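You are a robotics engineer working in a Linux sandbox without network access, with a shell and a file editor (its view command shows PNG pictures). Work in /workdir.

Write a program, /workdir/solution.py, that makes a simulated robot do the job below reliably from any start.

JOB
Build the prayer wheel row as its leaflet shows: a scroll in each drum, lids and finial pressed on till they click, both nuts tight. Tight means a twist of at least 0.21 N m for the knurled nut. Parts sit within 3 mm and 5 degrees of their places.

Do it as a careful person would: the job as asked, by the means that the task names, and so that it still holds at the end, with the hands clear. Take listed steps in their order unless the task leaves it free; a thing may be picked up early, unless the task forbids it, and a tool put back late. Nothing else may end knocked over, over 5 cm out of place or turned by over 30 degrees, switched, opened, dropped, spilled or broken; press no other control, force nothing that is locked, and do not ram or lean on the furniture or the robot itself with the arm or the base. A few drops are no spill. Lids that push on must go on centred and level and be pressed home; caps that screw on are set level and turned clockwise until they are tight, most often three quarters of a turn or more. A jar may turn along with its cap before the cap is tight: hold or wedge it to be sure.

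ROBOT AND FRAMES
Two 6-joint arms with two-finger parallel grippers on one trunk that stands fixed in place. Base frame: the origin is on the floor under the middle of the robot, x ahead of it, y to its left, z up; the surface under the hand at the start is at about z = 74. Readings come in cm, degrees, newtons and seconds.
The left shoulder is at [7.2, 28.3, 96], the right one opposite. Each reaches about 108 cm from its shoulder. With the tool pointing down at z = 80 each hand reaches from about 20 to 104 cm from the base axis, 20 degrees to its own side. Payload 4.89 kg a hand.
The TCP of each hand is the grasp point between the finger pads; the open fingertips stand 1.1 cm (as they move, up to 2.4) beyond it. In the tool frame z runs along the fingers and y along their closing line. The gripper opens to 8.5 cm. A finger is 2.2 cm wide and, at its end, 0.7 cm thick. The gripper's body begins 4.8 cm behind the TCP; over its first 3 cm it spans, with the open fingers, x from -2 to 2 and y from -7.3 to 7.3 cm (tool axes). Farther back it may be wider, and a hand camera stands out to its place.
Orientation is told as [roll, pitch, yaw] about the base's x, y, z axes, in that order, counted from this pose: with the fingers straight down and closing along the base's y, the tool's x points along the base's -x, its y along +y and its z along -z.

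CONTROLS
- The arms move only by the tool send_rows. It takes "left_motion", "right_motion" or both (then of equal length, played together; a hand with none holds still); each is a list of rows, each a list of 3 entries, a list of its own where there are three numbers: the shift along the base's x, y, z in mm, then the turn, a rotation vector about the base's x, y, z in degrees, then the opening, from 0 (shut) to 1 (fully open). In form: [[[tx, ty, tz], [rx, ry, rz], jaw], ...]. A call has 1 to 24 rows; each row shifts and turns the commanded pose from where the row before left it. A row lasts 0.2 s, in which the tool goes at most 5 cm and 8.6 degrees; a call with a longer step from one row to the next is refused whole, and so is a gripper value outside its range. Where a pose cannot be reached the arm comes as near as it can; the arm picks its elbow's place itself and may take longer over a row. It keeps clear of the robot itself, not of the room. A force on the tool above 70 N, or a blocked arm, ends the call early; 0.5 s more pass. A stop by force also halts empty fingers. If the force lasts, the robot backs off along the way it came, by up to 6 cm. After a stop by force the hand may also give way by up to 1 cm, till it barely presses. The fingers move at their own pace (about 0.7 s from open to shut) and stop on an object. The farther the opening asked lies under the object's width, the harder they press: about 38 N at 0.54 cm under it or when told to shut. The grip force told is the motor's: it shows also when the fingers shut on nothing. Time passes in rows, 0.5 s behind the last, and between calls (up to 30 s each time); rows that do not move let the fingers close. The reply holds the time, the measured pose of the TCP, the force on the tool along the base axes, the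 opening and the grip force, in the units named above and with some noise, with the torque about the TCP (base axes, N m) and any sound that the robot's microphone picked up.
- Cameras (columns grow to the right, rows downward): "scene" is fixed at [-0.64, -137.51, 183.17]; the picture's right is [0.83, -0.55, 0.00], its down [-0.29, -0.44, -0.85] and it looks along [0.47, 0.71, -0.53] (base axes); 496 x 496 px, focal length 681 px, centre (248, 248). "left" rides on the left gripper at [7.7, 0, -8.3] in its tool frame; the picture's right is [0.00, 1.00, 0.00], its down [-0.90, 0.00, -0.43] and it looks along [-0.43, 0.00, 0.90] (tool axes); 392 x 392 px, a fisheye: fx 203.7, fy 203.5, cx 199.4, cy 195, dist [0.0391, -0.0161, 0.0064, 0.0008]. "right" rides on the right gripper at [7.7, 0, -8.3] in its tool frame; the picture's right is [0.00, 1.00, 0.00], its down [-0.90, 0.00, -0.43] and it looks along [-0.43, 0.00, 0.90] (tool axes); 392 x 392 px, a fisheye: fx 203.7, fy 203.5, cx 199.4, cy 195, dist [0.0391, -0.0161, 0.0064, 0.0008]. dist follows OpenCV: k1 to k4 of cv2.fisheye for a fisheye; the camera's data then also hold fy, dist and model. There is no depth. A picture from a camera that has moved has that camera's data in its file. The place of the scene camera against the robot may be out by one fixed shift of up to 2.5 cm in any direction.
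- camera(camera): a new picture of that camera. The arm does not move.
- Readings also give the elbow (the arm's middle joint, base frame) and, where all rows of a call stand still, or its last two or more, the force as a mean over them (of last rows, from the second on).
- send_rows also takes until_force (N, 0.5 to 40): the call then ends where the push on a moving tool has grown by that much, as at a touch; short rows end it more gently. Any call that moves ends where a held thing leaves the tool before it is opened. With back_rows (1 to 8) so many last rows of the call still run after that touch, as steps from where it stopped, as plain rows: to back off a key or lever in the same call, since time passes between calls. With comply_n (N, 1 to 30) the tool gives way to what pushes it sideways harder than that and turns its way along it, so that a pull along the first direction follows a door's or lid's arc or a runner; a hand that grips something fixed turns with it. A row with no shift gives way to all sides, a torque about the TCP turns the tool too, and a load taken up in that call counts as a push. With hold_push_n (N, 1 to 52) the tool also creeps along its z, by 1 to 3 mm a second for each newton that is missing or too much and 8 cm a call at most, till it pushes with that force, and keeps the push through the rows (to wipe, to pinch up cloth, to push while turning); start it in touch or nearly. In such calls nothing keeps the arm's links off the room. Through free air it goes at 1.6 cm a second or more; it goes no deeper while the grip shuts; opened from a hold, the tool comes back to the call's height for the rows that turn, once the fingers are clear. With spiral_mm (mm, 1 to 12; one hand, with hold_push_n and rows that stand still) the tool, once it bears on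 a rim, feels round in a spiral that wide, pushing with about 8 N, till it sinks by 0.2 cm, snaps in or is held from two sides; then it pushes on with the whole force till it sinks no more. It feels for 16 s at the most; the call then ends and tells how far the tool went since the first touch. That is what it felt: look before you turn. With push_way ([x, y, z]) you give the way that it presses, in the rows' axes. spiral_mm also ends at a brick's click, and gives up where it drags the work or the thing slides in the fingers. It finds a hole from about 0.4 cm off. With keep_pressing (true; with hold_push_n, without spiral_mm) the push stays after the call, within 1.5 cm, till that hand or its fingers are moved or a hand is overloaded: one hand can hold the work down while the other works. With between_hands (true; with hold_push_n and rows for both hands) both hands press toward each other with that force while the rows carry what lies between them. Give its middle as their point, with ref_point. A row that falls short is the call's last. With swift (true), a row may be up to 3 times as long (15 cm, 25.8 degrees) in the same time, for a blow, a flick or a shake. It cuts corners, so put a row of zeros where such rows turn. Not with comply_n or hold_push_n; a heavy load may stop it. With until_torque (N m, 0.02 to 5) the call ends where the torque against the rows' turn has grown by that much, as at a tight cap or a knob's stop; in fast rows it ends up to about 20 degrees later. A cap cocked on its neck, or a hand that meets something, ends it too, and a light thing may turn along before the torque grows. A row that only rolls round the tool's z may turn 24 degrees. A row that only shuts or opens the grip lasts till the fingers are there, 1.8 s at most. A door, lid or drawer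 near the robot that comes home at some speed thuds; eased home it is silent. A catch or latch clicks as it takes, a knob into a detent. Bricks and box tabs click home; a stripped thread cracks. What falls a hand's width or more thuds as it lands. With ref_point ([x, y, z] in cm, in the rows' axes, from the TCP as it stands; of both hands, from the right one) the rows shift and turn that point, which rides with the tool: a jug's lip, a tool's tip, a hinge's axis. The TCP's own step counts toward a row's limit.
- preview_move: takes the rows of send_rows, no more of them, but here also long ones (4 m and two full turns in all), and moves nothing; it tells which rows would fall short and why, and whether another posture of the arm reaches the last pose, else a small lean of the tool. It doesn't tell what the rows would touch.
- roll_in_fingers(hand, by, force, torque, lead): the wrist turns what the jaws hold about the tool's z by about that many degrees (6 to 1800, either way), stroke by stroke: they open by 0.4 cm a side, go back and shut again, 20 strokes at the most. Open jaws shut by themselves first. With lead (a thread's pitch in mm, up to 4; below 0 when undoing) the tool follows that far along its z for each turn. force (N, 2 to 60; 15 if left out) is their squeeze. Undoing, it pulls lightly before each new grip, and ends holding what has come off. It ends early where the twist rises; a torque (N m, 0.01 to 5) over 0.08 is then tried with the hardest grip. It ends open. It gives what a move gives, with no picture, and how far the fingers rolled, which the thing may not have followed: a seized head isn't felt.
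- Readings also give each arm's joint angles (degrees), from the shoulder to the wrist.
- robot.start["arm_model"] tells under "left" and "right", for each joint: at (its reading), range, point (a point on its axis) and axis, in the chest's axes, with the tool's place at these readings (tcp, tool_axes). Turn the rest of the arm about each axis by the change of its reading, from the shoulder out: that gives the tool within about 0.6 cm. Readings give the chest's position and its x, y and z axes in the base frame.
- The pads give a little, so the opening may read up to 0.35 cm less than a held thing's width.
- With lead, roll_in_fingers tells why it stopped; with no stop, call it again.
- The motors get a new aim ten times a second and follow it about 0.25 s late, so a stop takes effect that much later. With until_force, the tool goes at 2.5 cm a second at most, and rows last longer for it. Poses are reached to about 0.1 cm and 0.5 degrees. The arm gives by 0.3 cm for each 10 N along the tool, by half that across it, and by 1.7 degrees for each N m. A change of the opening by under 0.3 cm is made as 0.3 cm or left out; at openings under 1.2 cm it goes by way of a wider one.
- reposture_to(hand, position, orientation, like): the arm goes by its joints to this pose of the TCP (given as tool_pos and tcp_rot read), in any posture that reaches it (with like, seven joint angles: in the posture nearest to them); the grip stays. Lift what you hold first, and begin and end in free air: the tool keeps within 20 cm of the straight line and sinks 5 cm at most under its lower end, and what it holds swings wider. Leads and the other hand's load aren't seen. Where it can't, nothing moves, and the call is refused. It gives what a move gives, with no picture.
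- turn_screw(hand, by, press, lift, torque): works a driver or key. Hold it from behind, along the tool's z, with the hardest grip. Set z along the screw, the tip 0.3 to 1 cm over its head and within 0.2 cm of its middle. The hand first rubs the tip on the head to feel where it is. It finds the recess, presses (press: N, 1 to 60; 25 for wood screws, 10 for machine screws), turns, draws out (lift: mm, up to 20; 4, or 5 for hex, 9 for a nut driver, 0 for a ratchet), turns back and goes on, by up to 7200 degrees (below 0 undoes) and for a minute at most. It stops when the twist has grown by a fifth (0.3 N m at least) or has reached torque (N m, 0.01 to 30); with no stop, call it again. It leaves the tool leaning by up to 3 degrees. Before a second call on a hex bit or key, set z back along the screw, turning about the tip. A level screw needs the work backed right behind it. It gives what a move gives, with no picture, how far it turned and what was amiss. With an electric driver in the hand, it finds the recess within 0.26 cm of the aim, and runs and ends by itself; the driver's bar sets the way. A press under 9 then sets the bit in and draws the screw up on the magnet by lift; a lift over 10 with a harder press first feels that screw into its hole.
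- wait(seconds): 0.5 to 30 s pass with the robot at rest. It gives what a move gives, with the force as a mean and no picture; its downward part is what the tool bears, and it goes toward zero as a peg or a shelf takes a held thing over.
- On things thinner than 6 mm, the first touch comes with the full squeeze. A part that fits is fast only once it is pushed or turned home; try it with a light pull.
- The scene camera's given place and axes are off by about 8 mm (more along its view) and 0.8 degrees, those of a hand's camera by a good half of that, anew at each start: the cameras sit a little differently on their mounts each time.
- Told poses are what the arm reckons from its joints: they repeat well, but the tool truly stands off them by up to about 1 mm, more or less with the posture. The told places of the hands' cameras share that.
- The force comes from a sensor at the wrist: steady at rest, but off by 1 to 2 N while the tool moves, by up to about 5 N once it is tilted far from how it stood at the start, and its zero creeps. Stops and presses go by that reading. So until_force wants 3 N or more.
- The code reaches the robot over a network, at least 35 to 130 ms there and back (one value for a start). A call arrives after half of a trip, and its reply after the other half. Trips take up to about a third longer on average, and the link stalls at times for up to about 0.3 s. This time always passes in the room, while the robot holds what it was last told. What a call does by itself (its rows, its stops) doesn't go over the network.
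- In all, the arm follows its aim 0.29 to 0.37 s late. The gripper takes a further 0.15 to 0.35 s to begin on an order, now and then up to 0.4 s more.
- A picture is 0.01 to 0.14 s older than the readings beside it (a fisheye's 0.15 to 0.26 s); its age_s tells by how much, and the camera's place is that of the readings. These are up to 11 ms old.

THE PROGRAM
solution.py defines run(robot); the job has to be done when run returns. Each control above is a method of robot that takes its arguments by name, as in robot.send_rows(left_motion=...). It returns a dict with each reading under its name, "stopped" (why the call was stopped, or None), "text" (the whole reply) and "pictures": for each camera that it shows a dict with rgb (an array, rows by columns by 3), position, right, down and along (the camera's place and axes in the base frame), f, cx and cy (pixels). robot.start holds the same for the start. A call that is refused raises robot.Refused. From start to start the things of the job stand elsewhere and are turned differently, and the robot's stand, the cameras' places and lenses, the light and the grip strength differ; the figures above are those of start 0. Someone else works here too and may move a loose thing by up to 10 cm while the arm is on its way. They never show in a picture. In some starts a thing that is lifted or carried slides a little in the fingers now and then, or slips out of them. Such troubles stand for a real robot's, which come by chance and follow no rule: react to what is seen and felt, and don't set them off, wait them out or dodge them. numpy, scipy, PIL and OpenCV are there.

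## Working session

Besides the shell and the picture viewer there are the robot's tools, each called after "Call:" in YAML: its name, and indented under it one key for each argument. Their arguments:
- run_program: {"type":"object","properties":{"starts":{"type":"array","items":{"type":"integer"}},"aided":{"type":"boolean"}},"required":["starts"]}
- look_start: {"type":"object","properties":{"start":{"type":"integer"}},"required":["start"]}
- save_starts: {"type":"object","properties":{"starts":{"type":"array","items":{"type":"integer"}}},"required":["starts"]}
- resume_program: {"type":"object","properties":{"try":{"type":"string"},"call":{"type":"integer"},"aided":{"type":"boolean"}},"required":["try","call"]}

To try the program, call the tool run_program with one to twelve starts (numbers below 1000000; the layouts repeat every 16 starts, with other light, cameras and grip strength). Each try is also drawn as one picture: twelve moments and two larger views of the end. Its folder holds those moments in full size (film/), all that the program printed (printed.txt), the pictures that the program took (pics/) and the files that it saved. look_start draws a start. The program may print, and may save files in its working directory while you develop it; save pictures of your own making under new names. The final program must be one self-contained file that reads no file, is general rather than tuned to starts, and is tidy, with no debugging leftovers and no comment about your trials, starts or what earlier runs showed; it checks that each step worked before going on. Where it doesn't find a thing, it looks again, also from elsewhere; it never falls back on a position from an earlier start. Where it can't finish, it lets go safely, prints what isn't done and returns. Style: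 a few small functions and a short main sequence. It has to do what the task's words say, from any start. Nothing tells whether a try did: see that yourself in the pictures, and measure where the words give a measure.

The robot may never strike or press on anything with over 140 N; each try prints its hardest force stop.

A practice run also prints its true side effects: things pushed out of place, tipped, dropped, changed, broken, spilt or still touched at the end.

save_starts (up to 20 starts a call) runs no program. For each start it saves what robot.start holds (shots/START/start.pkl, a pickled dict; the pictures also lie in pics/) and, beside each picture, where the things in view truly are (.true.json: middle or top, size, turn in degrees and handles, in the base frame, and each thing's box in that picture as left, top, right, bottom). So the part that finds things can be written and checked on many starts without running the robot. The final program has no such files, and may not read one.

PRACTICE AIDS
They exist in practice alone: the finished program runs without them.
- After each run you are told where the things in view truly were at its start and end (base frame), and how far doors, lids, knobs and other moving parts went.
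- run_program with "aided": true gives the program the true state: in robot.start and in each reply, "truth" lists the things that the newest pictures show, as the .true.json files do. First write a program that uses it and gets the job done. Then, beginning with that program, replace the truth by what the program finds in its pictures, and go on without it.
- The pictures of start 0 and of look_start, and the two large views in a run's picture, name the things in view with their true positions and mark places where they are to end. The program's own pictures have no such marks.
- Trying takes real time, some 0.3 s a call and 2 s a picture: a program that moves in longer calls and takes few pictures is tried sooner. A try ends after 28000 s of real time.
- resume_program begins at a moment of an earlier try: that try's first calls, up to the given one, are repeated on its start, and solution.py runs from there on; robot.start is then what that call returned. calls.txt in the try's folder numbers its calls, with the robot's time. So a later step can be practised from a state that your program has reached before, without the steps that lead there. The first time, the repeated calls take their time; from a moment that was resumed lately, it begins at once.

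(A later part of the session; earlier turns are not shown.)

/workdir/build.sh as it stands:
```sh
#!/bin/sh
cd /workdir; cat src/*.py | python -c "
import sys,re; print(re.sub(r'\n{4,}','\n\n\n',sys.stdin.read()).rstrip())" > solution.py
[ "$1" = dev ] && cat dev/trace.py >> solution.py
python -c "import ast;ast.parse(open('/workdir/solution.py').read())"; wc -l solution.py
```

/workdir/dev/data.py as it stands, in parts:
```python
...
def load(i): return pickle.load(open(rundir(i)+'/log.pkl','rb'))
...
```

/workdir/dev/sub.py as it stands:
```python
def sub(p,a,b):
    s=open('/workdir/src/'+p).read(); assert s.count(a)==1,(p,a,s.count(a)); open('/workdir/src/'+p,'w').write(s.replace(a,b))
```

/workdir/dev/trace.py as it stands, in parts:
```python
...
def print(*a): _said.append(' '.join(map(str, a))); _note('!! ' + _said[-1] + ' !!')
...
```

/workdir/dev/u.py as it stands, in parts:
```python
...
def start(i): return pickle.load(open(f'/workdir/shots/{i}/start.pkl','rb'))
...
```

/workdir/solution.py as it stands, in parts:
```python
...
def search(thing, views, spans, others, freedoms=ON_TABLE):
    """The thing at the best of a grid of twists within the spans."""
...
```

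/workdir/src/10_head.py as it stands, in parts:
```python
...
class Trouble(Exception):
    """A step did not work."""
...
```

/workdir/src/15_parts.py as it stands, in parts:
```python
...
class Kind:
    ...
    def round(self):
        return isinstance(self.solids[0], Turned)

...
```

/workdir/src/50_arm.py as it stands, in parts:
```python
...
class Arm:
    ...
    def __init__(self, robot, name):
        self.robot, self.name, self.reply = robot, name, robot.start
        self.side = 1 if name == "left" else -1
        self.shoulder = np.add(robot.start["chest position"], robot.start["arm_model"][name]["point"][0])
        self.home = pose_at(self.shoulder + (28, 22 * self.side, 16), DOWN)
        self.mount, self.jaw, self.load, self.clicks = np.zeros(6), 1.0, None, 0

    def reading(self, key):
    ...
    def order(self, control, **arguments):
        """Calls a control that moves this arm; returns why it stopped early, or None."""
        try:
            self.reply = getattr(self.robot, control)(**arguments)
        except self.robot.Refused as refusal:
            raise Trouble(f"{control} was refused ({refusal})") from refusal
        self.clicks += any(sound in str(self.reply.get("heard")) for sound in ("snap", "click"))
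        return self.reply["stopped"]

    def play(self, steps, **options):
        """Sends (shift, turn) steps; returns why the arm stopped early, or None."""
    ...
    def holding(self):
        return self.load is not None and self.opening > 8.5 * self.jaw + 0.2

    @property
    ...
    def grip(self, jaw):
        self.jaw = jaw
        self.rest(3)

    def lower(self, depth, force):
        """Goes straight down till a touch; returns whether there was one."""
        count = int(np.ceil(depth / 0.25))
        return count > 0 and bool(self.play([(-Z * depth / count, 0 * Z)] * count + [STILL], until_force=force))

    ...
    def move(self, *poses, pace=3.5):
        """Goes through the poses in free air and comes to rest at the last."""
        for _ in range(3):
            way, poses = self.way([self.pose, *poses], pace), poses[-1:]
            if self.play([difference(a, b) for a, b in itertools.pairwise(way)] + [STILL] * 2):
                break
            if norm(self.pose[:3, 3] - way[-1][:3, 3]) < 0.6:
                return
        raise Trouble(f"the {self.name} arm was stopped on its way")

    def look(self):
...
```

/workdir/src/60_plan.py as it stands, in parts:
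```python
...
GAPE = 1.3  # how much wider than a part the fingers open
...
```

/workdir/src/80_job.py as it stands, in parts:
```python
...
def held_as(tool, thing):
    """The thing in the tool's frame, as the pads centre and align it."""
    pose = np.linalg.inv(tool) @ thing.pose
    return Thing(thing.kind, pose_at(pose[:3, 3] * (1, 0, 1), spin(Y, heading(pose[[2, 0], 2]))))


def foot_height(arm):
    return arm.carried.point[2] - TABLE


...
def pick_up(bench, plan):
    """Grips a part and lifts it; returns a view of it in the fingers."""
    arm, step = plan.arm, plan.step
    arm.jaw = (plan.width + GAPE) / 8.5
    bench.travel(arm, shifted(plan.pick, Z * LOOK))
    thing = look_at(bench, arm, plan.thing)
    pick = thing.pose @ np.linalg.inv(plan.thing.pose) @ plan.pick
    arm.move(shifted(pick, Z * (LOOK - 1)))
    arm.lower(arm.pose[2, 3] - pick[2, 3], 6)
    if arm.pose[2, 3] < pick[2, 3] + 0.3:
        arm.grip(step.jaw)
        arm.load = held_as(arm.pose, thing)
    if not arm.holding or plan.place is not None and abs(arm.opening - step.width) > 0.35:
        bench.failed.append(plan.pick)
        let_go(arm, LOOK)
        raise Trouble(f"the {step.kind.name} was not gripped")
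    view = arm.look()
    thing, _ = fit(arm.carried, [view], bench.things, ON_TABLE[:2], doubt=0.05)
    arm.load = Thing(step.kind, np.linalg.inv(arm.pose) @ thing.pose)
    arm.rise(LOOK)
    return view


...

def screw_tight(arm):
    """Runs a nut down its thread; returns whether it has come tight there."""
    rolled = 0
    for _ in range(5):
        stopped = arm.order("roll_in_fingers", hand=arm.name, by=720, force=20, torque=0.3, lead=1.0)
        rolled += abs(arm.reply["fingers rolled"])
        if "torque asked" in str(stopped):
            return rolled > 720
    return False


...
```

View /workdir/runs/023_start102/film.png

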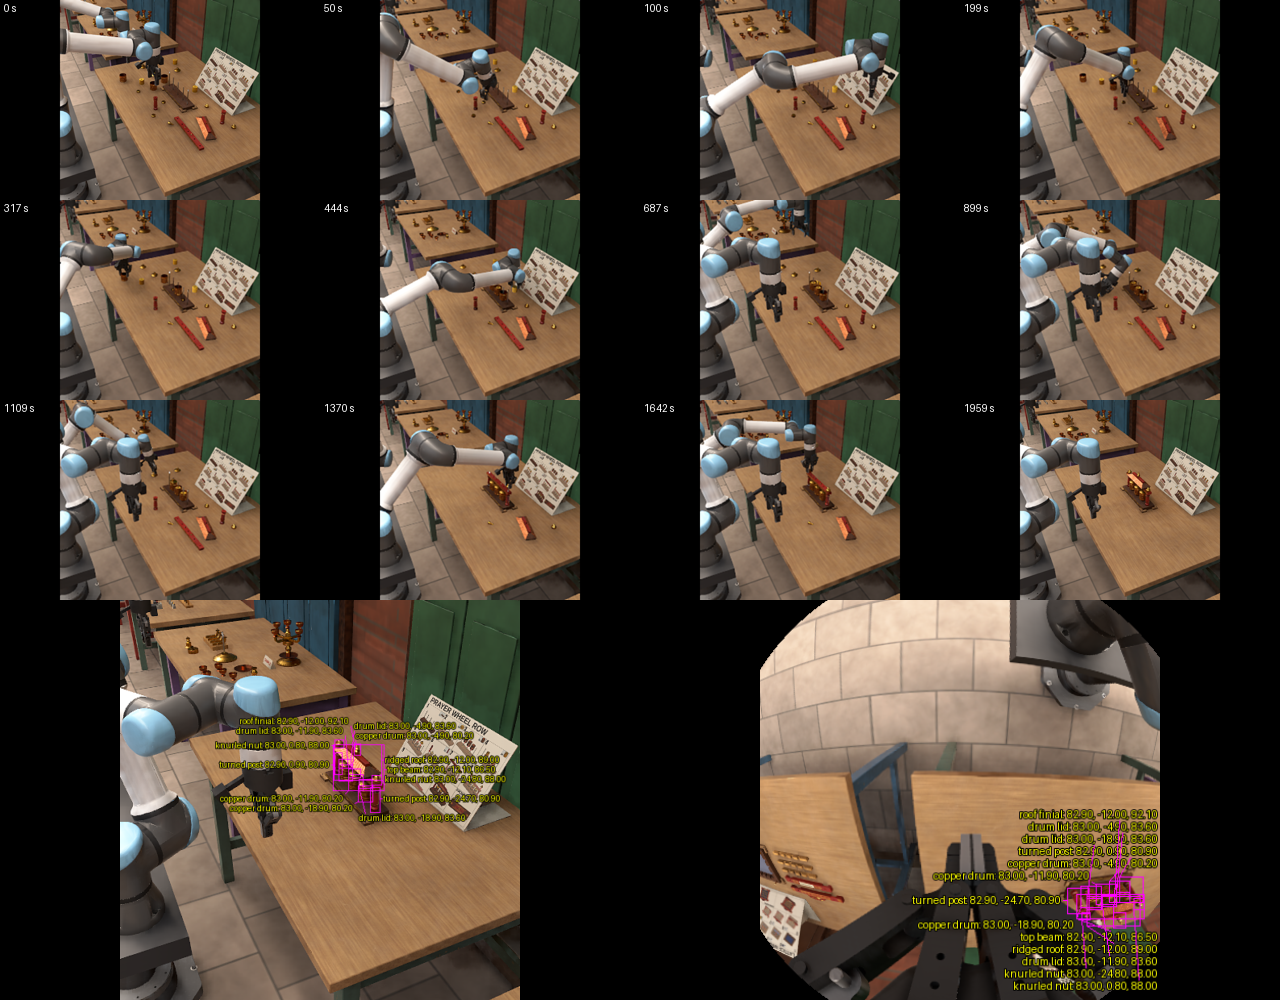

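```bash
cd /workdir && cat dev/trace.py && cat dev/show.py && ./build.sh dev
```

```text
import pickle as _pk, traceback as _tb, sys as _sys, time as _time, os as _os
_run = run
_ev = []
_L = None
def _note(s, end=' '): _ev.append(s + end)
def _r(v, n=2): return '(' + ','.join(f'{x:.{n}f}'.replace('0.', '.', 1) if abs(x) < 1 else f'{x:.{n}f}' for x in np.atleast_1d(v)) + ')'
_fit = fit
_fits = []
def fit(thing, views, others, *a, **k):
    new, sh = _fit(thing, views, others, *a, **k); who = _sys._getframe(1).f_code.co_name
    if who in ('pick_up', 'line_up'):
        d, rv = difference(thing.pose, new.pose); d = d @ views[0].tool[:3, :3] if who == 'pick_up' else d
        _note(f"{'b' if who == 'line_up' else 'p'}{_r(d[:2])}s{sh*100:.0f}")
        _fits.append((len(_L.log), who, thing.kind.name, thing.pose, new.pose))
    return new, sh
_likeness = likeness
def likeness(thing, views, others):
    r = _likeness(thing, views, others)
    if _sys._getframe(1).f_code.co_name == 'check_seat':
        _note(f'seat{100*r:.0f}'); _fits.append((len(_L.log), 'seat', thing.kind.name, thing.pose, thing.pose))
    return r
def _wrap(name, before=None, after=None, cls=None):
    f = getattr(cls, name) if cls else globals()[name]
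    def g(*a, **k):
        if before: before(*a, **k)
        r = f(*a, **k)
        if after: after(r, *a, **k)
        return r
    if cls: setattr(cls, name, g)
    else: globals()[name] = g
def _lean(p): return f'{np.degrees(np.arccos(min(1, -p[2, 2]))):.0f}' + ('u' if p[2, 0] < -.05 else '')
def _seen(r, b, p, k, *x):
    _note('INSPECT' + _r(p[:2], 0) + ''.join(f'={t.kind.name}/{t.tilt}{_r(t.middle[:2], 1)}' for t in b.fresh))
    tr = [x for _, _, rep in _L.log[-1:] if isinstance(rep, dict) for x in rep.get('truth', []) if k.name in x['name'] and norm(np.array(x['centre'][:2]) - p[:2]) < 14]
    if tr: _note('true' + ''.join(f"/{x['tilt']}{_r(x['centre'][:2], 1)}" for x in tr))
    _fits.extend((len(_L.log), 'inspect', t.kind.name, t.pose, t.pose) for t in b.fresh)
_wrap('pick_up', lambda b, p: _note(f"\n#{len(_L.log)} {p.step.kind.name}/{p.thing.tilt} {p.arm.name[0]} lean{_lean(p.pick)} {_r(p.thing.middle[:2],0)}->{p.place if p.place is not None else 'lean' + _lean(p.put) + _r(p.put[:2, 3], 0)}"))
_wrap('look_at', None, lambda r, b, a, t: _note('look' + _r((r.middle - t.middle)[:2]) + ('F' if r is t else '')))
_wrap('lower', None, lambda r, a, *x, **k: a.load and _note(f"{'T' if r else 'v'}{foot_height(a):.2f}"), Arm)
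_wrap('grip', None, lambda r, a, j: a.reading('grip_force') > 10 and _note(f'g{a.opening:.2f}'), Arm)
_wrap('inspect', lambda b, *x: setattr(b, 'fresh', []), _seen, Bench)
_wrap('survey', lambda *x: _note('SURVEY'), None, Bench)
_wrap('take_stock', lambda b, *x: globals().update(_B=b), lambda r, b, *x: _note(f'stock {len(b.loose)}/19 base {_r(b.base.point[:2])} {heading(b.base.pose[:,0]):.1f}'), Bench)
_print = print
_said = []
def print(*a): _said.append(' '.join(map(str, a))); _note('!! ' + _said[-1] + ' !!')
class _Log:
    def __init__(s, r): s._r = r; s.start = r.start; s.Refused = r.Refused; s.log = [('start', {}, {k: v for k, v in r.start.items() if k != 'pictures'})]
    def __getattr__(s, n):
        f = getattr(s._r, n)
        def g(**k):
            try: rep = f(**k)
            except s.Refused as e:
                s.log.append((n, k, str(e))); raise
            s.log.append((n, k, {a: b for a, b in rep.items() if a != 'text' and (n == 'camera' or a not in ('pictures', 'truth'))}))
            h = k.get('hand') or ('left' if 'left_motion' in k else 'right')
            if 'spiral_mm' in k: _note('SPIRAL' + _r(rep.get(f'the {h} tool went since the first touch', [9])))
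            elif 'hold_push_n' in k: _note(f"push{k['hold_push_n']}@{rep[h+'_tool_pos'][2]:.2f}")
            if n == 'roll_in_fingers': _note(f"roll{rep['fingers rolled']:.0f}" + (f"[{rep['stopped'][-16:]}]" if rep['stopped'] else ''))
            if rep.get('heard'): _note(f"<{rep['heard']}>")
            for key in rep:
                if 'out of reach' in key: _note('<REACH ' + str(rep[key])[:90] + '>')
            if n == 'send_rows' and rep['stopped'] and 'as much as was asked' not in rep['stopped'] and 'it sank' not in rep['stopped']: _note('<LEFT>' if 'left the tool' in rep['stopped'] else '<' + rep['stopped'][:90] + '>')
            return rep
        return g
def run(robot):
    global _L
    _L = _Log(robot); t0 = _time.process_time()
    try: _run(_L)
    except Exception: _note('\n' + _tb.format_exc()[-900:]); _print('CRASH', _tb.format_exc()[-200:])
    finally:
        import resource
        _note(f"\nend t={[r for _, _, r in _L.log if isinstance(r, dict) and 'time' in r][-1]['time']} calls={len(_L.log)} cpu={_time.process_time()-t0:.0f} mem={resource.getrusage(0).ru_maxrss>>10}")
        _pk.dump(dict(log=_L.log, fits=_fits, mounts={a.name: a.mount for a in _B.arms}), open('log.pkl', 'wb')); open('trace.txt', 'w').write(''.join(_ev) + '\n')
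        _print(sum(e.startswith('Mishap') for e in _said), 'mishaps;', _said[-1:], _ev[-1].strip())
import pickle,sys,numpy as np
L=pickle.load(open(f'/workdir/runs/{sys.argv[1]}/log.pkl','rb'))['log']
for i in range(int(sys.argv[2]),int(sys.argv[3])):
    n,k,r=L[i]
    if n=='camera': print(i,'camera',k['camera']); continue
    h=k.get('hand') or ('left' if 'left_motion' in k else 'right'); rows=k.get(h+'_motion',[])
    print(i,h[0],len(rows),np.round(np.sum([x[0] for x in rows],0)/10,2),round(rows[-1][2],2) if rows else '',{a:b for a,b in k.items() if 'motion' not in a},'->',r['time'],r[h+'_tool_pos'],r[h+'_tcp_rot'],'F',r.get(h+'_mean force',r[h+'_ft_force']),r[h+'_opening'],r.get('heard',''),(r['stopped'] or '')[-60:])
1494 solution.py
```

Call:
run_program:
  starts: [102]

```text
start 102: the program ran to its end; ended at 1527 s after 540 calls; force stops 0; side effects: none; picture: runs/025_start102/film.png
truly, at the start (base frame, cm): bearing collar middle [61.6, 6.2, 74.6], turned 76.0 degrees; copper drum middle [72.7, 5.3, 76.6], turned -64.0 degrees; prayer scroll middle [104.9, 34.0, 75.9], turned -22.0 degrees; bearing collar middle [71.8, -13.2, 74.6], turned 14.0 degrees; copper drum middle [57.0, 25.4, 76.6], turned -173.0 degrees; prayer scroll middle [67.9, 15.7, 75.9], turned 31.0 degrees; bearing collar middle [59.9, -23.8, 74.6], turned -64.0 degrees; copper drum middle [84.0, 11.1, 76.6], turned 165.0 degrees; prayer scroll middle [97.7, -9.7, 75.9], turned -135.0 degrees; turned post middle [64.1, -17.5, 78.5], turned -126.0 degrees; turned post middle [94.1, -47.1, 78.5], turned 126.0 degrees; top beam middle [71.3, -46.5, 75.1], turned -91.0 degrees; ridged roof middle [82.6, -47.2, 76.2], turned -106.0 degrees; drum lid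 middle [81.3, 22.8, 75.4], turned 122.0 degrees; drum lid middle [100.8, 22.1, 75.4], turned 169.0 degrees; drum lid middle [78.2, 38.8, 75.4], turned 149.0 degrees
truly, at the end (base frame, cm): copper drum middle [83.0, -11.9, 80.2], turned -65.0 degrees; copper drum middle [83.1, -18.9, 80.2], turned -173.0 degrees; copper drum middle [83.0, -5.0, 80.2], turned 114.0 degrees; turned post middle [83.1, -24.8, 80.9], turned -90.0 degrees; turned post middle [83.0, 0.8, 80.9], turned -141.0 degrees; top beam middle [83.1, -12.0, 86.5], turned 90.0 degrees; ridged roof middle [83.0, -12.0, 89.0], turned -90.0 degrees; drum lid middle [83.0, -11.9, 83.6], turned 78.0 degrees; drum lid middle [83.1, -18.9, 83.6], turned 157.0 degrees; drum lid middle [83.0, -5.0, 83.6], turned 111.0 degrees; knurled nut middle [83.0, -24.7, 88.0], turned 159.0 degrees; knurled nut middle [83.0, 0.9, 88.0], turned 67.0 degrees; roof finial middle [83.0, -12.0, 92.1], turned -104.0 degrees
3 mishaps; ['The prayer wheel row is built.'] end t=1526.6 calls=541 cpu=66 mem=305
```

```bash
cd /workdir && cp /tmp/clean_023.py solution.py && cat runs/025_start102/trace.txt | cut -c1-250 | head -40; python - <<'EOF'
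import json,glob,re,numpy as np
calls=[l.split() for l in open('runs/023_start102/calls.txt')]
calls=[c for c in calls if c[0].isdigit()]
pics={int(re.search(r'(\d+)_',f.split('/')[-1]).group(1)):f for f in glob.glob('runs/023_start102/pics/*.json')}
print(sorted(pics)[18:60])
print([int(c[0]) for c in calls if c[3]=='camera'][17:60])
EOF
```

```text
SURVEY stock 19/19 base (83.00,-12.12) 90.0 
#51 collar/0 r lean0 (62,6)->0 look(.05,-.12) g2.79 p(.01,-.01)s33 b(-.03,.01)s36 v6.15 seat84 
#68 collar/0 r lean0 (60,-24)->-7.0 look(-.01,.04) g2.61 p(-.05,-.05)s35 b(.02,-.04)s30 v6.29 seat82 
#85 collar/0 r lean0 (72,-13)->7.0 look(-.02,.01) g2.61 p(.02,-.07)s39 b(-.00,-.00)s34 v6.25 seat85 
#102 drum/0 r lean0 (73,5)->0 look(.06,-.16) g5.04 p(.02,-.05)s29 b(-.02,.01)s32 T3.59 seat70 
#119 drum/0 r lean0 (57,25)->-7.0 look(-.05,-.14) g5.04 p(-.05,-.03)s30 b(.03,.03)s27 T3.60 seat65 
#136 drum/0 l lean8u (84,11)->7.0 look(-.05,-.00) g5.04 p(-.04,.12)s26 b(-.06,.18)s27 T3.63 seat59 
#156 scroll/0 r lean0 (68,16)->0 look(.03,-.15) g3.75 p(-.02,-.02)s33 b(.06,-.20)s33 v6.50 seat32 
#176 scroll/0 r lean16u (98,-10)->7.0 look(-.12,-.07) g3.72 p(-.05,.01)s31 b(-.00,-.02)s35 v6.70 seat24 
#193 scroll/0 l lean24u (105,34)->-7.0 look(-.01,.00) g3.45 p(-.01,.11)s35 b(-.07,.23)s31 v6.74 seat20 
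#213 lid/0 l lean8u (78,39)->7.0 look(.01,.06) g1.89 p(-.04,.13)s42 b(-.00,-.04)s29 T11.36 SPIRAL(.31,-.03,.01) T8.30 seat47 g1.89 push20@86.22 <snap> 
#238 lid/0 l lean16u (81,23)->0 look(.02,.04) g1.71 p(-.05,.13)s36 !! Mishap: the lid has slid in the fingers. !! T0.39 INSPECT(81,23)=lid/0(81.1,22.9) 
#262 lid/0 l lean16u (81,23)->0 look(.01,.04) g1.71 p(-.03,.16)s38 !! Mishap: the lid has slid in the fingers. !! T0.37 INSPECT(81,23)=lid/0(80.9,22.9) 
#286 lid/0 l lean16u (81,23)->0 look(-.02,.08) g1.71 p(-.03,.17)s35 b(.08,.04)s34 T9.45 SPIRAL(.12,-.03,.00) T8.35 seat42 g1.71 push20@86.29 push35@86.16 <snap> 
#315 lid/0 l lean24u (101,22)->-7.0 look(-.01,.04) g1.89 p(-.11,.12)s33 b(-.05,.05)s36 T10.52 SPIRAL(.24,-.09,-.01) T8.31 seat51 g1.71 push20@86.27 push35@86.15 <snap> 
#347 post/0 r lean0 (64,-18)->-12.8 look(-.03,.03) g2.64 p(-.02,-.05)s31 b(.14,-.17)s35 T2.37 seat37 
#365 post/0 r lean8u (94,-47)->12.8 look(-.07,.04) g2.67 p(-.06,-.02)s30 b(-.02,-.07)s35 T2.33 seat72 
#383 beam/0 r lean0 (71,-47)->0 look(.01,.01) g2.79 p(-.07,-.02)s45 b(.04,-.01)s31 T13.93 SPIRAL(.03,.24,-2.52) T11.40 seat77 
#403 nut/0 r lean0 (95,-29)->-12.8 look(-.08,.02) g2.88 p(-.02,-.04)s29 b(-.02,.05)s32 T13.40 roll720 roll720 roll691[torque asked for] seat84 
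#422 nut/0 r lean4u (98,-54)->lean4u(61,1) look(-.07,.04) g2.88 p(-.12,-.06)s28 T0.00 INSPECT(61,1)=nut/0(61.0,.9) 
#444 nut/0 l lean0 (61,1)->12.8 look(.00,.23) g2.67 p(.01,.07)s27 b(-.04,.09)s23 T13.39 roll720 roll720 roll720 roll1[torque asked for] seat68 
#467 roof/0 r lean0 (83,-47)->0 look(-.13,.07) g1.59 p(.02,.05)s22 !! Mishap: the roof has slid in the fingers. !! T0.61 INSPECT(83,-47)=roof/0(82.6,-47.5) 
#497 roof/0 r lean0 (83,-48)->0 look(.07,.14) g1.59 p(.08,.08)s25 b(.01,-.12)s21 T12.81 seat58 
#514 finial/100 r lean28 (66,-36)->0 look(.01,.02) g1.77 p(.01,-.06)s20 b(-.04,.03)s16 T16.61 seat41 g0.00 push20@96.34 push35@96.24 <snap> !! The prayer wheel row is built. !! 
end t=1526.6 calls=541 cpu=66 mem=305 
[59, 62, 64, 67, 73, 76, 85, 87, 93, 97, 105, 107, 113, 117, 125, 127, 133, 136, 144, 146, 152, 161, 163, 166, 168, 174, 177, 185, 191, 196, 199, 207, 213, 218, 221, 229, 231, 237, 240, 247, 253, 258]
[46, 48, 50, 52, 57, 60, 67, 69, 74, 77, 84, 86, 91, 94, 101, 103, 108, 111, 118, 120, 125, 133, 135, 137, 139, 144, 147, 154, 159, 164, 167, 174, 179, 184, 187, 194, 196, 201, 204, 211, 216, 221, 224]
```

```bash
cd /workdir && python - <<'EOF'
import json,glob,re,numpy as np
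calls=[l.split() for l in open('runs/023_start102/calls.txt')]
calls=[c for c in calls if c[0].isdigit()]
pics=sorted((int(re.search(r'(\d+)_',f.split('/')[-1]).group(1)),f) for f in glob.glob('runs/023_start102/pics/*.json') if '/000_' not in f)
cams=[c for c in calls if c[3]=='camera']
print(len(pics),len(cams))
out=[]
for (n,f),c in zip(pics,cams):
    j=json.load(open(f))
    out.append(f"{c[0]}@{float(c[1]):.0f} p{n}{f.split('_')[-1][0]}"+str(np.round(j['position']).astype(int).tolist()).replace(' ',''))
print('; '.join(out[20:]))
EOF
```

```text
172 172
52@134 p67r[55,2,92]; 57@144 p73r[55,2,85]; 60@149 p76r[75,-14,99]; 67@162 p85r[75,-13,99]; 69@166 p87r[53,-27,92]; 74@176 p93r[53,-27,85]; 77@181 p97r[77,-24,98]; 84@194 p105r[77,-24,99]; 86@198 p107r[64,-12,92]; 91@207 p113r[64,-12,85]; 94@212 p117r[77,-10,98]; 101@225 p125r[77,-10,99]; 103@229 p127r[66,1,94]; 108@238 p133r[66,1,88]; 111@243 p136r[76,-16,101]; 118@259 p144r[76,-16,102]; 120@264 p146r[51,20,95]; 125@274 p152r[51,20,88]; 133@289 p161r[60,30,99]; 135@295 p163r[41,25,91]; 137@300 p166r[65,11,91]; 139@307 p168r[52,21,95]; 144@317 p174r[52,21,88]; 147@323 p177r[77,-24,101]; 154@339 p185r[77,-24,102]; 159@354 p191l[75,13,94]; 164@364 p196l[75,13,87]; 167@369 p199l[78,3,100]; 174@384 p207l[78,3,101]; 179@403 p213r[61,12,94]; 184@413 p218r[61,12,87]; 187@418 p221r[75,-13,101]; 194@431 p229r[75,-13,101]; 196@434 p231r[90,-16,92]; 201@444 p237r[90,-16,85]; 204@449 p240r[74,-8,99]; 211@462 p247r[74,-8,99]; 216@478 p253l[94,34,91]; 221@487 p258l[94,34,84]; 224@494 p262l[73,-14,97]; 232@515 p270l[94,45,91]; 234@518 p272l[89,38,91]; 236@521 p275l[89,30,91]; 238@525 p277l[94,34,91]; 243@535 p282l[94,34,84]; 248@543 p287l[93,46,91]; 250@546 p289l[89,38,91]; 252@550 p292l[89,30,91]; 254@554 p294l[93,35,91]; 259@564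 p299l[93,35,84]; 268@590 p309r[93,0,99]; 270@595 p311r[74,1,91]; 272@600 p313r[85,-19,91]; 275@610 p316r[96,5,96]; 280@619 p322r[96,5,89]; 286@630 p328r[93,1,99]; 289@636 p331r[74,-2,91]; 291@641 p333r[90,-19,91]; 294@651 p337r[93,5,99]; 297@658 p340r[76,-7,91]; 299@662 p342r[90,-15,91]; 304@678 p347l[61,3,110]; 306@682 p349l[60,33,110]; 308@687 p352l[96,38,110]; 310@690 p354l[89,12,110]; 314@702 p358r[60,-25,110]; 316@706 p360r[60,-55,110]; 318@711 p362r[96,-60,110]; 320@714 p364r[95,-31,110]; 323@726 p368r[94,5,99]; 326@733 p371r[76,-7,91]; 328@737 p373r[90,-15,91]; 333@755 p378l[82,6,91]; 338@765 p384l[82,5,84]; 343@773 p389l[90,18,91]; 345@778 p391l[74,6,91]; 348@785 p394l[94,-2,99]; 351@796 p397l[80,10,85]; 356@805 p402l[81,10,78]; 362@816 p409l[91,22,91]; 364@821 p411l[76,10,91]; 367@828 p414l[95,2,99]; 369@832 p416l[85,8,95]; 374@842 p421l[85,8,88]; 383@868 p431l[72,13,91]; 386@874 p434l[45,1,91]; 389@881 p437l[72,-10,91]; 392@892 p440l[62,1,95]; 397@901 p446l[62,1,88]; 405@924 p454l[72,12,91]; 408@931 p457l[45,1,91]; 411@938 p460l[72,-10,91]; 416@955 p466r[54,-3,94]; 421@965 p471r[54,-3,87]; 424@970 p474r[76,-23,101]; 431@983 p481r[76,-23,101]; 436@998 p487l[69,37,92]; 441@1007 p492l[69,37,85]; 444@1013 p495l[75,-1,99]; 450@1024 p501l[75,0,100]; 459@1042 p510l[72,23,91]; 464@1052 p516l[71,23,84]; 467@1058 p519l[74,-7,98]; 476@1080 p528l[93,34,91]; 479@1086 p531l[65,23,91]; 481@1092 p533l[91,13,100]; 483@1102 p535l[71,23,91]; 488@1112 p541l[71,23,84]; 491@1117 p544l[74,-7,98]; 499@1134 p552l[74,-7,98]; 515@1182 p569l[90,24,90]; 520@1191 p574l[90,24,83]; 523@1198 p577l[73,-13,96]; 529@1208 p583l[73,-13,97]; 542@1244 p597r[56,-19,98]; 547@1254 p602r[56,-19,91]; 550@1259 p605r[79,-31,106]; 558@1277 p613r[79,-32,106]; 560@1282 p615r[85,-46,97]; 565@1292 p620r[85,-46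,90]; 568@1298 p623r[79,-7,105]; 576@1317 p632r[78,-7,106]; 579@1324 p635r[71,-39,92]; 584@1333 p640r[71,-39,85]; 588@1342 p644r[83,-20,100]; 594@1352 p650r[83,-20,101]; 596@1356 p652r[88,-32,92]; 601@1366 p657r[88,-32,85]; 604@1370 p661r[75,-25,100]; 613@1546 p671r[75,-25,101]; 615@1554 p673r[90,-52,91]; 620@1563 p679r[90,-52,84]; 630@1589 p689r[71,11,100]; 632@1595 p691r[45,1,91]; 635@1601 p694r[72,-11,91]; 640@1623 p699l[54,5,92]; 645@1633 p704l[54,5,85]; 648@1638 p707l[82,8,100]; 658@1820 p719l[83,9,100]; 663@1835 p724r[80,-55,94]; 668@1844 p730r[80,-55,87]; 675@1859 p737r[94,-36,91]; 678@1866 p740r[66,-47,91]; 681@1873 p743r[94,-58,91]; 683@1877 p745r[80,-55,94]; 688@1887 p750r[80,-55,87]; 692@1895 p754r[83,-20,102]; 698@1903 p760r[83,-20,103]; 700@1907 p762r[73,-44,88]; 705@1917 p767r[73,-44,81]; 709@1928 p771r[85,-19,104]; 715@1935 p777r[85,-19,104]
```

```bash
cd /workdir && cat > solution.py <<'EOF'
def run(robot):
    print(robot.start["time"], robot.start["stopped"])
EOF
sed -n '259,290p;336,346p;354,364p' runs/023_start102/calls.txt | tr '\n' ';' | sed 's/ s send_rows//g'
```

```text
259 563.5 s camera;260 565.2;261 568.7;262 570.2;263 571.6;264 577.3;265 579.5;266 586.5;267 589.9;268 589.9 s camera;269 595.2;270 595.3 s camera;271 600.2;272 600.2 s camera;273 607.2;274 609.9;275 609.9 s camera;276 611.2;277 616.7;278 617.7;279 619.4;280 619.4 s camera;281 621.1;282 622.9;283 624.7;284 626.2;285 629.4;286 629.5 s camera;287 635.0;288 635.9;289 635.9 s camera;290 640.8;336 762.8;337 765.0;338 765.1 s camera;339 766.5;340 768.0;341 769.5;342 773.3;343 773.3 s camera;344 777.8;345 777.9 s camera;346 783.4;354 803.1;355 805.0;356 805.0 s camera;357 806.7;358 807.9;359 809.5;360 811.0;361 816.0;362 816.1 s camera;363 820.6;364 820.6 s camera;
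```

Call:
resume_program:
  try: "023_start102"
  call: 345

```text
start 102: the program ran to its end; ended at 778 s after 0 calls; force stops 1, the hardest at 70 N; side effects: none; picture: runs/026_start102/film.png
truly, at the start (base frame, cm): bearing collar middle [61.6, 6.2, 74.6], turned 76.0 degrees; copper drum middle [72.7, 5.3, 76.6], turned -64.0 degrees; prayer scroll middle [104.9, 34.0, 75.9], turned -22.0 degrees; bearing collar middle [71.8, -13.2, 74.6], turned 14.0 degrees; copper drum middle [57.0, 25.4, 76.6], turned -173.0 degrees; prayer scroll middle [67.9, 15.7, 75.9], turned 31.0 degrees; bearing collar middle [59.9, -23.8, 74.6], turned -64.0 degrees; copper drum middle [84.0, 11.1, 76.6], turned 165.0 degrees; prayer scroll middle [97.7, -9.7, 75.9], turned -135.0 degrees; turned post middle [64.1, -17.5, 78.5], turned -126.0 degrees; turned post middle [94.1, -47.1, 78.5], turned 126.0 degrees; top beam middle [71.3, -46.5, 75.1], turned -91.0 degrees; ridged roof middle [82.6, -47.2, 76.2], turned -106.0 degrees; drum lid middle [81.3, 22.8, 75.4], turned 122.0 degrees; drum lid middle [100.8, 22.1, 75.4], turned 169.0 degrees; drum lid middle [78.2, 38.8, 75.4], turned 149.0 degrees
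truly, at the end (base frame, cm): bearing collar middle [83.0, -11.9, 77.0], turned 59.0 degrees; copper drum middle [83.0, -11.9, 80.2], turned -64.0 degrees; prayer scroll middle [92.1, 5.4, 75.7], turned 71.0 degrees; copper drum middle [83.1, -19.0, 80.2], turned 162.0 degrees; prayer scroll middle [83.1, -12.0, 80.1], turned 11.0 degrees; bearing collar middle [83.1, -19.0, 77.0], turned -34.0 degrees; copper drum middle [83.0, -4.9, 80.2], turned 115.0 degrees; prayer scroll middle [83.2, -5.1, 80.1], turned -153.0 degrees; turned post middle [64.1, -17.5, 78.5], turned -126.0 degrees; turned post middle [94.1, -47.1, 78.5], turned 126.0 degrees; top beam middle [71.3, -46.5, 75.1], turned -91.0 degrees; ridged roof middle [82.6, -47.2, 76.2], turned -106.0 degrees; drum lid middle [81.3, 22.8, 75.4], turned 122.0 degrees; drum lid middle [100.8, 22.1, 75.4], turned 169.0 degrees; drum lid middle [78.2, 38.8, 75.4], turned 149.0 degrees; knurled nut middle [95.0, -29.2, 75.2], turned -167.0 degrees
777.9 None
```

```bash
cd /workdir && cat > solution.py <<'EOF'
def run(robot):
    print("\n".join(line for line in robot.start["text"].splitlines() if not line.startswith(("left", "chest"))))
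EOF
```

```text
(no output)
```

Call:
resume_program:
  try: "023_start102"
  call: 282

```text
start 102: the program ran to its end; ended at 623 s after 0 calls; force stops 1, the hardest at 70 N; side effects: none; picture: runs/027_start102/film.png
truly, at the start (base frame, cm): bearing collar middle [61.6, 6.2, 74.6], turned 76.0 degrees; copper drum middle [72.7, 5.3, 76.6], turned -64.0 degrees; prayer scroll middle [104.9, 34.0, 75.9], turned -22.0 degrees; bearing collar middle [71.8, -13.2, 74.6], turned 14.0 degrees; copper drum middle [57.0, 25.4, 76.6], turned -173.0 degrees; prayer scroll middle [67.9, 15.7, 75.9], turned 31.0 degrees; bearing collar middle [59.9, -23.8, 74.6], turned -64.0 degrees; copper drum middle [84.0, 11.1, 76.6], turned 165.0 degrees; prayer scroll middle [97.7, -9.7, 75.9], turned -135.0 degrees; turned post middle [64.1, -17.5, 78.5], turned -126.0 degrees; turned post middle [94.1, -47.1, 78.5], turned 126.0 degrees; top beam middle [71.3, -46.5, 75.1], turned -91.0 degrees; ridged roof middle [82.6, -47.2, 76.2], turned -106.0 degrees; drum lid middle [81.3, 22.8, 75.4], turned 122.0 degrees; drum lid middle [100.8, 22.1, 75.4], turned 169.0 degrees; drum lid middle [78.2, 38.8, 75.4], turned 149.0 degrees
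truly, at the end (base frame, cm): bearing collar middle [83.0, -11.9, 77.0], turned 59.0 degrees; copper drum middle [83.0, -11.9, 80.2], turned -64.0 degrees; prayer scroll middle [89.9, 1.1, 76.4], turned -41.0 degrees; bearing collar middle [83.0, -5.0, 77.0], turned 62.0 degrees; copper drum middle [83.1, -19.0, 80.2], turned 162.0 degrees; prayer scroll middle [83.1, -12.0, 80.1], turned 11.0 degrees; bearing collar middle [83.1, -19.0, 77.0], turned -34.0 degrees; copper drum middle [83.0, -4.9, 80.2], turned 115.0 degrees; prayer scroll middle [83.2, -5.1, 80.1], turned -153.0 degrees; turned post middle [64.1, -17.5, 78.5], turned -126.0 degrees; turned post middle [94.1, -47.1, 78.5], turned 126.0 degrees; top beam middle [71.3, -46.5, 75.1], turned -91.0 degrees; ridged roof middle [82.6, -47.2, 76.2], turned -106.0 degrees; drum lid middle [81.3, 22.8, 75.4], turned 122.0 degrees; drum lid middle [100.8, 22.1, 75.4], turned 169.0 degrees; drum lid middle [78.2, 38.8, 75.4], turned 149.0 degrees
time: 622.9
right_tool_pos: [89.72, -2.46, 96.1]
right_tcp_rot: [0.9, 14.5, -117.0]
right_ft_force: [-0.1, 0.2, 0.5]
right_wrist_torque: [-0.05, -0.01, 0.02]
right_opening: 3.12
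right_grip_force: 0.0
right_joint angles: [14.2, 62.2, 0.0, 25.0, 97.5, 79.7, 132.3]
right_elbow: [42.3, -32.1, 115.81]
right joints allow a turn about the tool's z of: [40.0, -300.0]
heard: thud
stops so far: 1, the hardest at 70 N
stopped in row 5 (right hand): the held thing left the tool; the commanded pose is now the measured one
```

Call:
resume_program:
  try: "023_start102"
  call: 245

```text
start 102: the program ran to its end; ended at 538 s after 0 calls; force stops 1, the hardest at 70 N; side effects: none; picture: runs/028_start102/film.png
truly, at the start (base frame, cm): bearing collar middle [61.6, 6.2, 74.6], turned 76.0 degrees; copper drum middle [72.7, 5.3, 76.6], turned -64.0 degrees; prayer scroll middle [104.9, 34.0, 75.9], turned -22.0 degrees; bearing collar middle [71.8, -13.2, 74.6], turned 14.0 degrees; copper drum middle [57.0, 25.4, 76.6], turned -173.0 degrees; prayer scroll middle [67.9, 15.7, 75.9], turned 31.0 degrees; bearing collar middle [59.9, -23.8, 74.6], turned -64.0 degrees; copper drum middle [84.0, 11.1, 76.6], turned 165.0 degrees; prayer scroll middle [97.7, -9.7, 75.9], turned -135.0 degrees; turned post middle [64.1, -17.5, 78.5], turned -126.0 degrees; turned post middle [94.1, -47.1, 78.5], turned 126.0 degrees; top beam middle [71.3, -46.5, 75.1], turned -91.0 degrees; ridged roof middle [82.6, -47.2, 76.2], turned -106.0 degrees; drum lid middle [81.3, 22.8, 75.4], turned 122.0 degrees; drum lid middle [100.8, 22.1, 75.4], turned 169.0 degrees; drum lid middle [78.2, 38.8, 75.4], turned 149.0 degrees
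truly, at the end (base frame, cm): bearing collar middle [83.0, -11.9, 77.0], turned 59.0 degrees; copper drum middle [83.0, -11.9, 80.2], turned -64.0 degrees; prayer scroll middle [104.1, 34.4, 75.9], turned -22.0 degrees; bearing collar middle [83.0, -5.0, 77.0], turned 62.0 degrees; copper drum middle [83.1, -19.0, 80.2], turned 162.0 degrees; prayer scroll middle [83.1, -12.0, 80.1], turned 11.0 degrees; bearing collar middle [83.1, -19.0, 77.0], turned -34.0 degrees; copper drum middle [83.0, -4.9, 80.2], turned 115.0 degrees; prayer scroll middle [83.2, -5.1, 80.1], turned -153.0 degrees; turned post middle [64.1, -17.5, 78.5], turned -126.0 degrees; turned post middle [94.1, -47.1, 78.5], turned 126.0 degrees; top beam middle [71.3, -46.5, 75.1], turned -91.0 degrees; ridged roof middle [82.6, -47.2, 76.2], turned -106.0 degrees; drum lid middle [81.3, 22.8, 75.4], turned 122.0 degrees; drum lid middle [100.8, 22.1, 75.4], turned 169.0 degrees; drum lid middle [78.2, 38.8, 75.4], turned 149.0 degrees
time: 538.3
right_tool_pos: [33.98, -63.98, 111.99]
right_tcp_rot: [0.1, 0.1, 0.2]
right_ft_force: [0.1, 0.3, -0.3]
right_mean force: [-0.07, 0.16, -0.53]
right_wrist_torque: [-0.03, 0.0, 0.02]
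right_opening: 5.04
right_grip_force: 0.1
right_joint angles: [-60.3, -22.4, 0.0, 111.0, 88.5, 90.0, -60.4]
right_elbow: [-1.4, -27.6, 135.31]
stops so far: 1, the hardest at 70 N
```

```bash
cd /workdir && sed -n '120,136p;216,250p' runs/023_start102/calls.txt | tr '\n' ';' | sed 's/ s send_rows//g'
```

```text
120 264.1 s camera;121 265.4;122 270.9;123 272.1;124 274.0;125 274.0 s camera;126 275.1;127 277.1;128 279.2;129 280.9;130 282.4;131 288.1;132 289.4;133 289.4 s camera;134 294.7;135 294.8 s camera;136 300.1;216 477.5 s camera;217 478.8;218 484.2;219 485.1;220 486.9;221 487.0 s camera;222 488.7;223 494.0;224 494.0 s camera;225 495.3;226 500.6;227 506.1;228 507.8;229 509.4;230 511.1;231 514.7;232 514.7 s camera;233 518.0;234 518.1 s camera;235 521.4;236 521.4 s camera;237 525.3;238 525.3 s camera;239 526.6;240 532.1;241 533.1;242 535.4;243 535.4 s camera;244 536.6;245 538.3;246 539.8;247 543.2;248 543.2 s camera;249 546.5;250 546.5 s camera;
```

Call:
resume_program:
  try: "023_start102"
  call: 126

```text
start 102: the program ran to its end; ended at 275 s after 0 calls; force stops 1, the hardest at 70 N; side effects: none; picture: runs/029_start102/film.png
truly, at the start (base frame, cm): bearing collar middle [61.6, 6.2, 74.6], turned 76.0 degrees; copper drum middle [72.7, 5.3, 76.6], turned -64.0 degrees; prayer scroll middle [104.9, 34.0, 75.9], turned -22.0 degrees; bearing collar middle [71.8, -13.2, 74.6], turned 14.0 degrees; copper drum middle [57.0, 25.4, 76.6], turned -173.0 degrees; prayer scroll middle [67.9, 15.7, 75.9], turned 31.0 degrees; bearing collar middle [59.9, -23.8, 74.6], turned -64.0 degrees; copper drum middle [84.0, 11.1, 76.6], turned 165.0 degrees; prayer scroll middle [97.7, -9.7, 75.9], turned -135.0 degrees; turned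 post middle [64.1, -17.5, 78.5], turned -126.0 degrees; turned post middle [94.1, -47.1, 78.5], turned 126.0 degrees; top beam middle [71.3, -46.5, 75.1], turned -91.0 degrees; ridged roof middle [82.6, -47.2, 76.2], turned -106.0 degrees; drum lid middle [81.3, 22.8, 75.4], turned 122.0 degrees; drum lid middle [100.8, 22.1, 75.4], turned 169.0 degrees; drum lid middle [78.2, 38.8, 75.4], turned 149.0 degrees
truly, at the end (base frame, cm): bearing collar middle [83.0, -11.9, 77.0], turned 59.0 degrees; copper drum middle [83.0, -11.9, 80.2], turned -64.0 degrees; prayer scroll middle [104.9, 34.0, 75.9], turned -22.0 degrees; bearing collar middle [83.0, -5.0, 77.0], turned 62.0 degrees; copper drum middle [58.3, 26.4, 76.6], turned 162.0 degrees; prayer scroll middle [67.9, 15.7, 75.9], turned 31.0 degrees; bearing collar middle [83.1, -19.0, 77.0], turned -34.0 degrees; copper drum middle [84.0, 11.1, 76.6], turned 165.0 degrees; prayer scroll middle [97.7, -9.7, 75.9], turned -135.0 degrees; turned post middle [64.1, -17.5, 78.5], turned -126.0 degrees; turned post middle [94.1, -47.1, 78.5], turned 126.0 degrees; top beam middle [71.3, -46.5, 75.1], turned -91.0 degrees; ridged roof middle [82.6, -47.2, 76.2], turned -106.0 degrees; drum lid middle [81.3, 22.8, 75.4], turned 122.0 degrees; drum lid middle [100.8, 22.1, 75.4], turned 169.0 degrees; drum lid middle [78.2, 38.8, 75.4], turned 149.0 degrees
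time: 275.1
right_tool_pos: [56.89, 25.32, 81.21]
right_tcp_rot: [-0.3, -0.2, 38.9]
right_ft_force: [-1.1, 0.4, -0.2]
right_wrist_torque: [-0.03, -0.15, 0.01]
right_opening: 5.31
right_grip_force: 0.1
right_joint angles: [43.8, 58.5, 0.0, 50.6, 109.3, 90.3, 5.0]
right_elbow: [31.6, -16.41, 118.19]
right joints allow a turn about the tool's z of: [170.0, -180.0]
stops so far: 1, the hardest at 70 N
stopped in row 3 (right hand): the force on the tool passed its limit at 70 N (the readings are from after the stop); the commanded pose is now the measured one
```

```bash
cd /workdir && cp /tmp/clean_023.py solution.py && python - <<'EOF'
import pickle,glob,numpy as np
for f in sorted(glob.glob('runs/02[0-5]_*/log.pkl')+glob.glob('runs/01[5-9]_*/log.pkl')):
    try: L=pickle.load(open(f,'rb'))['log']
    except Exception as e: print(f,'?'); continue
    out=[]
    for i,(n,k,r) in enumerate(L):
        if n=='send_rows' and isinstance(r,dict) and r['stopped'] and ('left the tool' in r['stopped'] or 'passed its limit' in r['stopped']):
            h='left' if 'left_motion' in k else 'right'
            jaw=k[h+'_motion'][-1][2]
            prev=L[i-1][2]
            out.append(f"#{i}{'F' if 'limit' in r['stopped'] else ''}{'L' if 'until_force' in k else ''} o{prev[h+'_opening']:.1f}>{r[h+'_opening']:.1f}/j{jaw*8.5:.1f} g{r[h+'_grip_force']:.0f} z{r[h+'_tool_pos'][2]-74:.0f}")
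    if out: print(f.split('/')[1],'; '.join(out))
EOF
```

```text
Traceback (most recent call last):
  File "<stdin>", line 11, in <module>
KeyError: 'left_opening'
```

```bash
cd /workdir && python - <<'EOF'
import pickle,glob,numpy as np
for f in sorted(glob.glob('runs/02[0-5]_*/log.pkl')+glob.glob('runs/01[5-9]_*/log.pkl')):
    try: L=pickle.load(open(f,'rb'))['log']
    except Exception as e: print(f,'?'); continue
    out=[]
    for i,(n,k,r) in enumerate(L):
        if n=='send_rows' and isinstance(r,dict) and r['stopped'] and ('left the tool' in r['stopped'] or 'passed its limit' in r['stopped']):
            h='left' if 'left_motion' in k else 'right'
            jaw=k[h+'_motion'][-1][2]
            prev=[x[2] for x in L[:i] if isinstance(x[2],dict) and h+'_opening' in x[2]][-1]
            out.append(f"#{i}{'F' if 'limit' in r['stopped'] else ''}{'L' if 'until_force' in k else ''} o{prev[h+'_opening']:.1f}>{r[h+'_opening']:.1f}/j{jaw*8.5:.1f} g{r[h+'_grip_force']:.0f} z{r[h+'_tool_pos'][2]-74:.0f}")
    if out: print(f.split('/')[1],'; '.join(out))
EOF
```

```text
018_start0 #318 o1.7>0.0/j0.0 g31 z11
018_start6 #223 o1.9>0.0/j0.0 g34 z21
018_start7 #113 o2.8>0.0/j0.0 g28 z10; #350 o1.7>0.0/j0.0 g28 z21
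018_start9 #187 o3.6>3.1/j3.1 g0 z22
020_start35 #338 o3.7>3.1/j3.1 g0 z12; #484 o1.9>0.0/j0.0 g28 z11; #858 o5.0>3.9/j0.0 g0 z10; #902 o5.0>3.9/j0.0 g0 z10; #923 o5.0>3.9/j0.0 g0 z10; #1104 o2.7>0.0/j0.0 g21 z20
020_start42 #170 o2.8>0.0/j0.0 g31 z19; #232 o2.7>0.0/j0.0 g31 z19; #317 o5.0>4.0/j4.2 g0 z13; #399 o4.9>4.2/j4.2 g0 z10; #1009L o2.2>0.0/j0.0 g31 z8; #1116 o2.9>0.0/j0.0 g30 z9; #1247 o1.6>0.0/j0.0 g29 z12
021_start48 #179 o4.9>4.1/j4.2 g0 z12; #219 o3.5>3.0/j3.1 g0 z22; #551 o1.6>0.0/j0.0 g31 z22; #568 o1.6>0.0/j0.0 g28 z12; #588 o1.6>0.0/j0.0 g31 z22
021_start49 #368 o2.6>0.0/j0.0 g29 z16; #638 o1.8>0.0/j0.0 g25 z25; #658 o1.8>0.0/j0.0 g26 z25
021_start52 #59 o2.8>0.0/j0.0 g31 z20; #96 o2.6>0.0/j0.0 g30 z20; #132 o2.8>0.0/j0.0 g30 z10; #439 o2.9>0.0/j0.0 g29 z20; #548 o2.9>0.0/j0.0 g29 z20
021_start55 #266 o1.9>0.0/j0.0 g34 z11
021_start56 #113 o5.0>4.1/j4.2 g0 z12; #365 o2.7>0.0/j0.0 g32 z20
021_start60 #250 o1.7>0.0/j0.0 g33 z11
021_start61 #175 o5.0>4.0/j4.2 g0 z12
022_start67 #295 o1.7>0.0/j0.0 g34 z11; #420 o2.9>0.0/j0.0 g30 z20; #466 o1.6>0.0/j0.0 g31 z22
022_start74 #176 o5.0>4.0/j4.2 g0 z23; #413 o2.6>0.0/j0.0 g31 z26; #616 o1.6>0.0/j0.0 g31 z22; #635 o1.6>0.0/j0.0 g32 z12; #654 o1.6>0.0/j0.0 g29 z12
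022_start91 #426 o2.9>0.0/j0.0 g21 z20; #446 o2.7>0.0/j0.0 g25 z19
022_start98 #118 o2.8>0.0/j0.0 g23 z10; #426 o2.9>0.0/j0.0 g26 z9; #467 o1.6>0.0/j0.0 g24 z22; #489 o1.6>0.0/j0.0 g28 z12
```

```bash
cd /workdir && cat dev/sub.py && cd dev && python - <<'EOF'
from sub import sub
sub('50_arm.py', '''        self.mount, self.jaw, self.load, self.clicks = np.zeros(6), 1.0, None, 0
''', '''        self.mount, self.jaw, self.load, self.lost, self.clicks = np.zeros(6), 1.0, None, False, 0
''')
sub('50_arm.py', '''        return self.reply["stopped"]

    def play''', '''        self.lost |= "left the tool" in str(self.reply["stopped"])
        return self.reply["stopped"]

    def play''')
sub('50_arm.py', '''        return self.load is not None and self.opening > 8.5 * self.jaw + 0.2
''', '''        """Whether the part is still in the fingers, and not a mere rod in its stead."""
        return self.load is not None and not self.lost and self.opening > max(8.5 * self.jaw + 0.2, 0.9)
''')
sub('50_arm.py', '''        raise Trouble(f"the {self.name} arm was stopped on its way")
''', '''        if self.load and not self.holding:
            raise Trouble(f"the {self.load.kind.name} has slipped out of the fingers")
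        raise Trouble(f"the {self.name} arm was stopped on its way")
''')
sub('80_job.py', '''        arm.load = held_as(arm.pose, thing)
''', '''        arm.load, arm.lost = held_as(arm.pose, thing), False
''')
sub('80_job.py', '''def screw_tight(arm):
    """Runs a nut down its thread; returns whether it has come tight there."""
    rolled = 0
''', '''def screw_tight(arm, step):
    """Runs a nut down its thread; returns whether it has come tight there."""
    if not arm.holding:
        arm.grip((step.width + GAPE) / 8.5)
        arm.lower(foot_height(arm) - step.stop, 5)
    rolled = 0
''')
sub('80_job.py', 'screw_tight(arm)\n', 'screw_tight(arm, step)\n')
EOF
cd /workdir && ./build.sh dev && grep -n "def has_slid" -A22 src/*.py | cut -d- -f3- | head -40
```

```text
def sub(p,a,b):
    s=open('/workdir/src/'+p).read(); assert s.count(a)==1,(p,a,s.count(a)); open('/workdir/src/'+p,'w').write(s.replace(a,b))
1501 solution.py
src/30_find.py:96:def has_slid(load, before, after):
    """Whether a held thing stands elsewhere in the second of two views from its hand."""
    _, mask = silhouette(Thing(load.kind, before.tool @ load.pose), before)
    match = cv2.matchTemplate(np.pad(after.relief, 20), before.relief * mask, cv2.TM_CCORR)
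    return match[19:22, 19:22].max() < 0.85 * match.max()


def settle(thing, views, others):
    """A roughly placed thing on the table, fitted to the views."""
    if thing.kind.round:
        return fit(search(thing, views, (0.4, 0.4, 0.25) if thing.tilt % 180 else (0.7, 0.7, 0), others), views, others)
    freedoms = np.array([[*thing.pose[:3, 0], 0, 0, 0], [*thing.pose[:3, 1], 0, 0, 0], ON_TABLE[2]])
    across = 0.35 * thing.kind.size[1]
    for spans in ((0, across, 0.05), (4, 0, 0), (0.6, 0.4 * across, 0.04), (0.3, 0.25, 0.015)):
        thing = search(thing, views, spans, others, freedoms)
    return fit(thing, views, others)


def confirm(guesses, views, known, strictness=1.0):
    """The guesses that the views bear out, fitted to them; best first."""
    rated, found = [], []
    for guess in guesses:
        shown, least = facing(views, guess.middle), strictness * guess.kind.likeness
```

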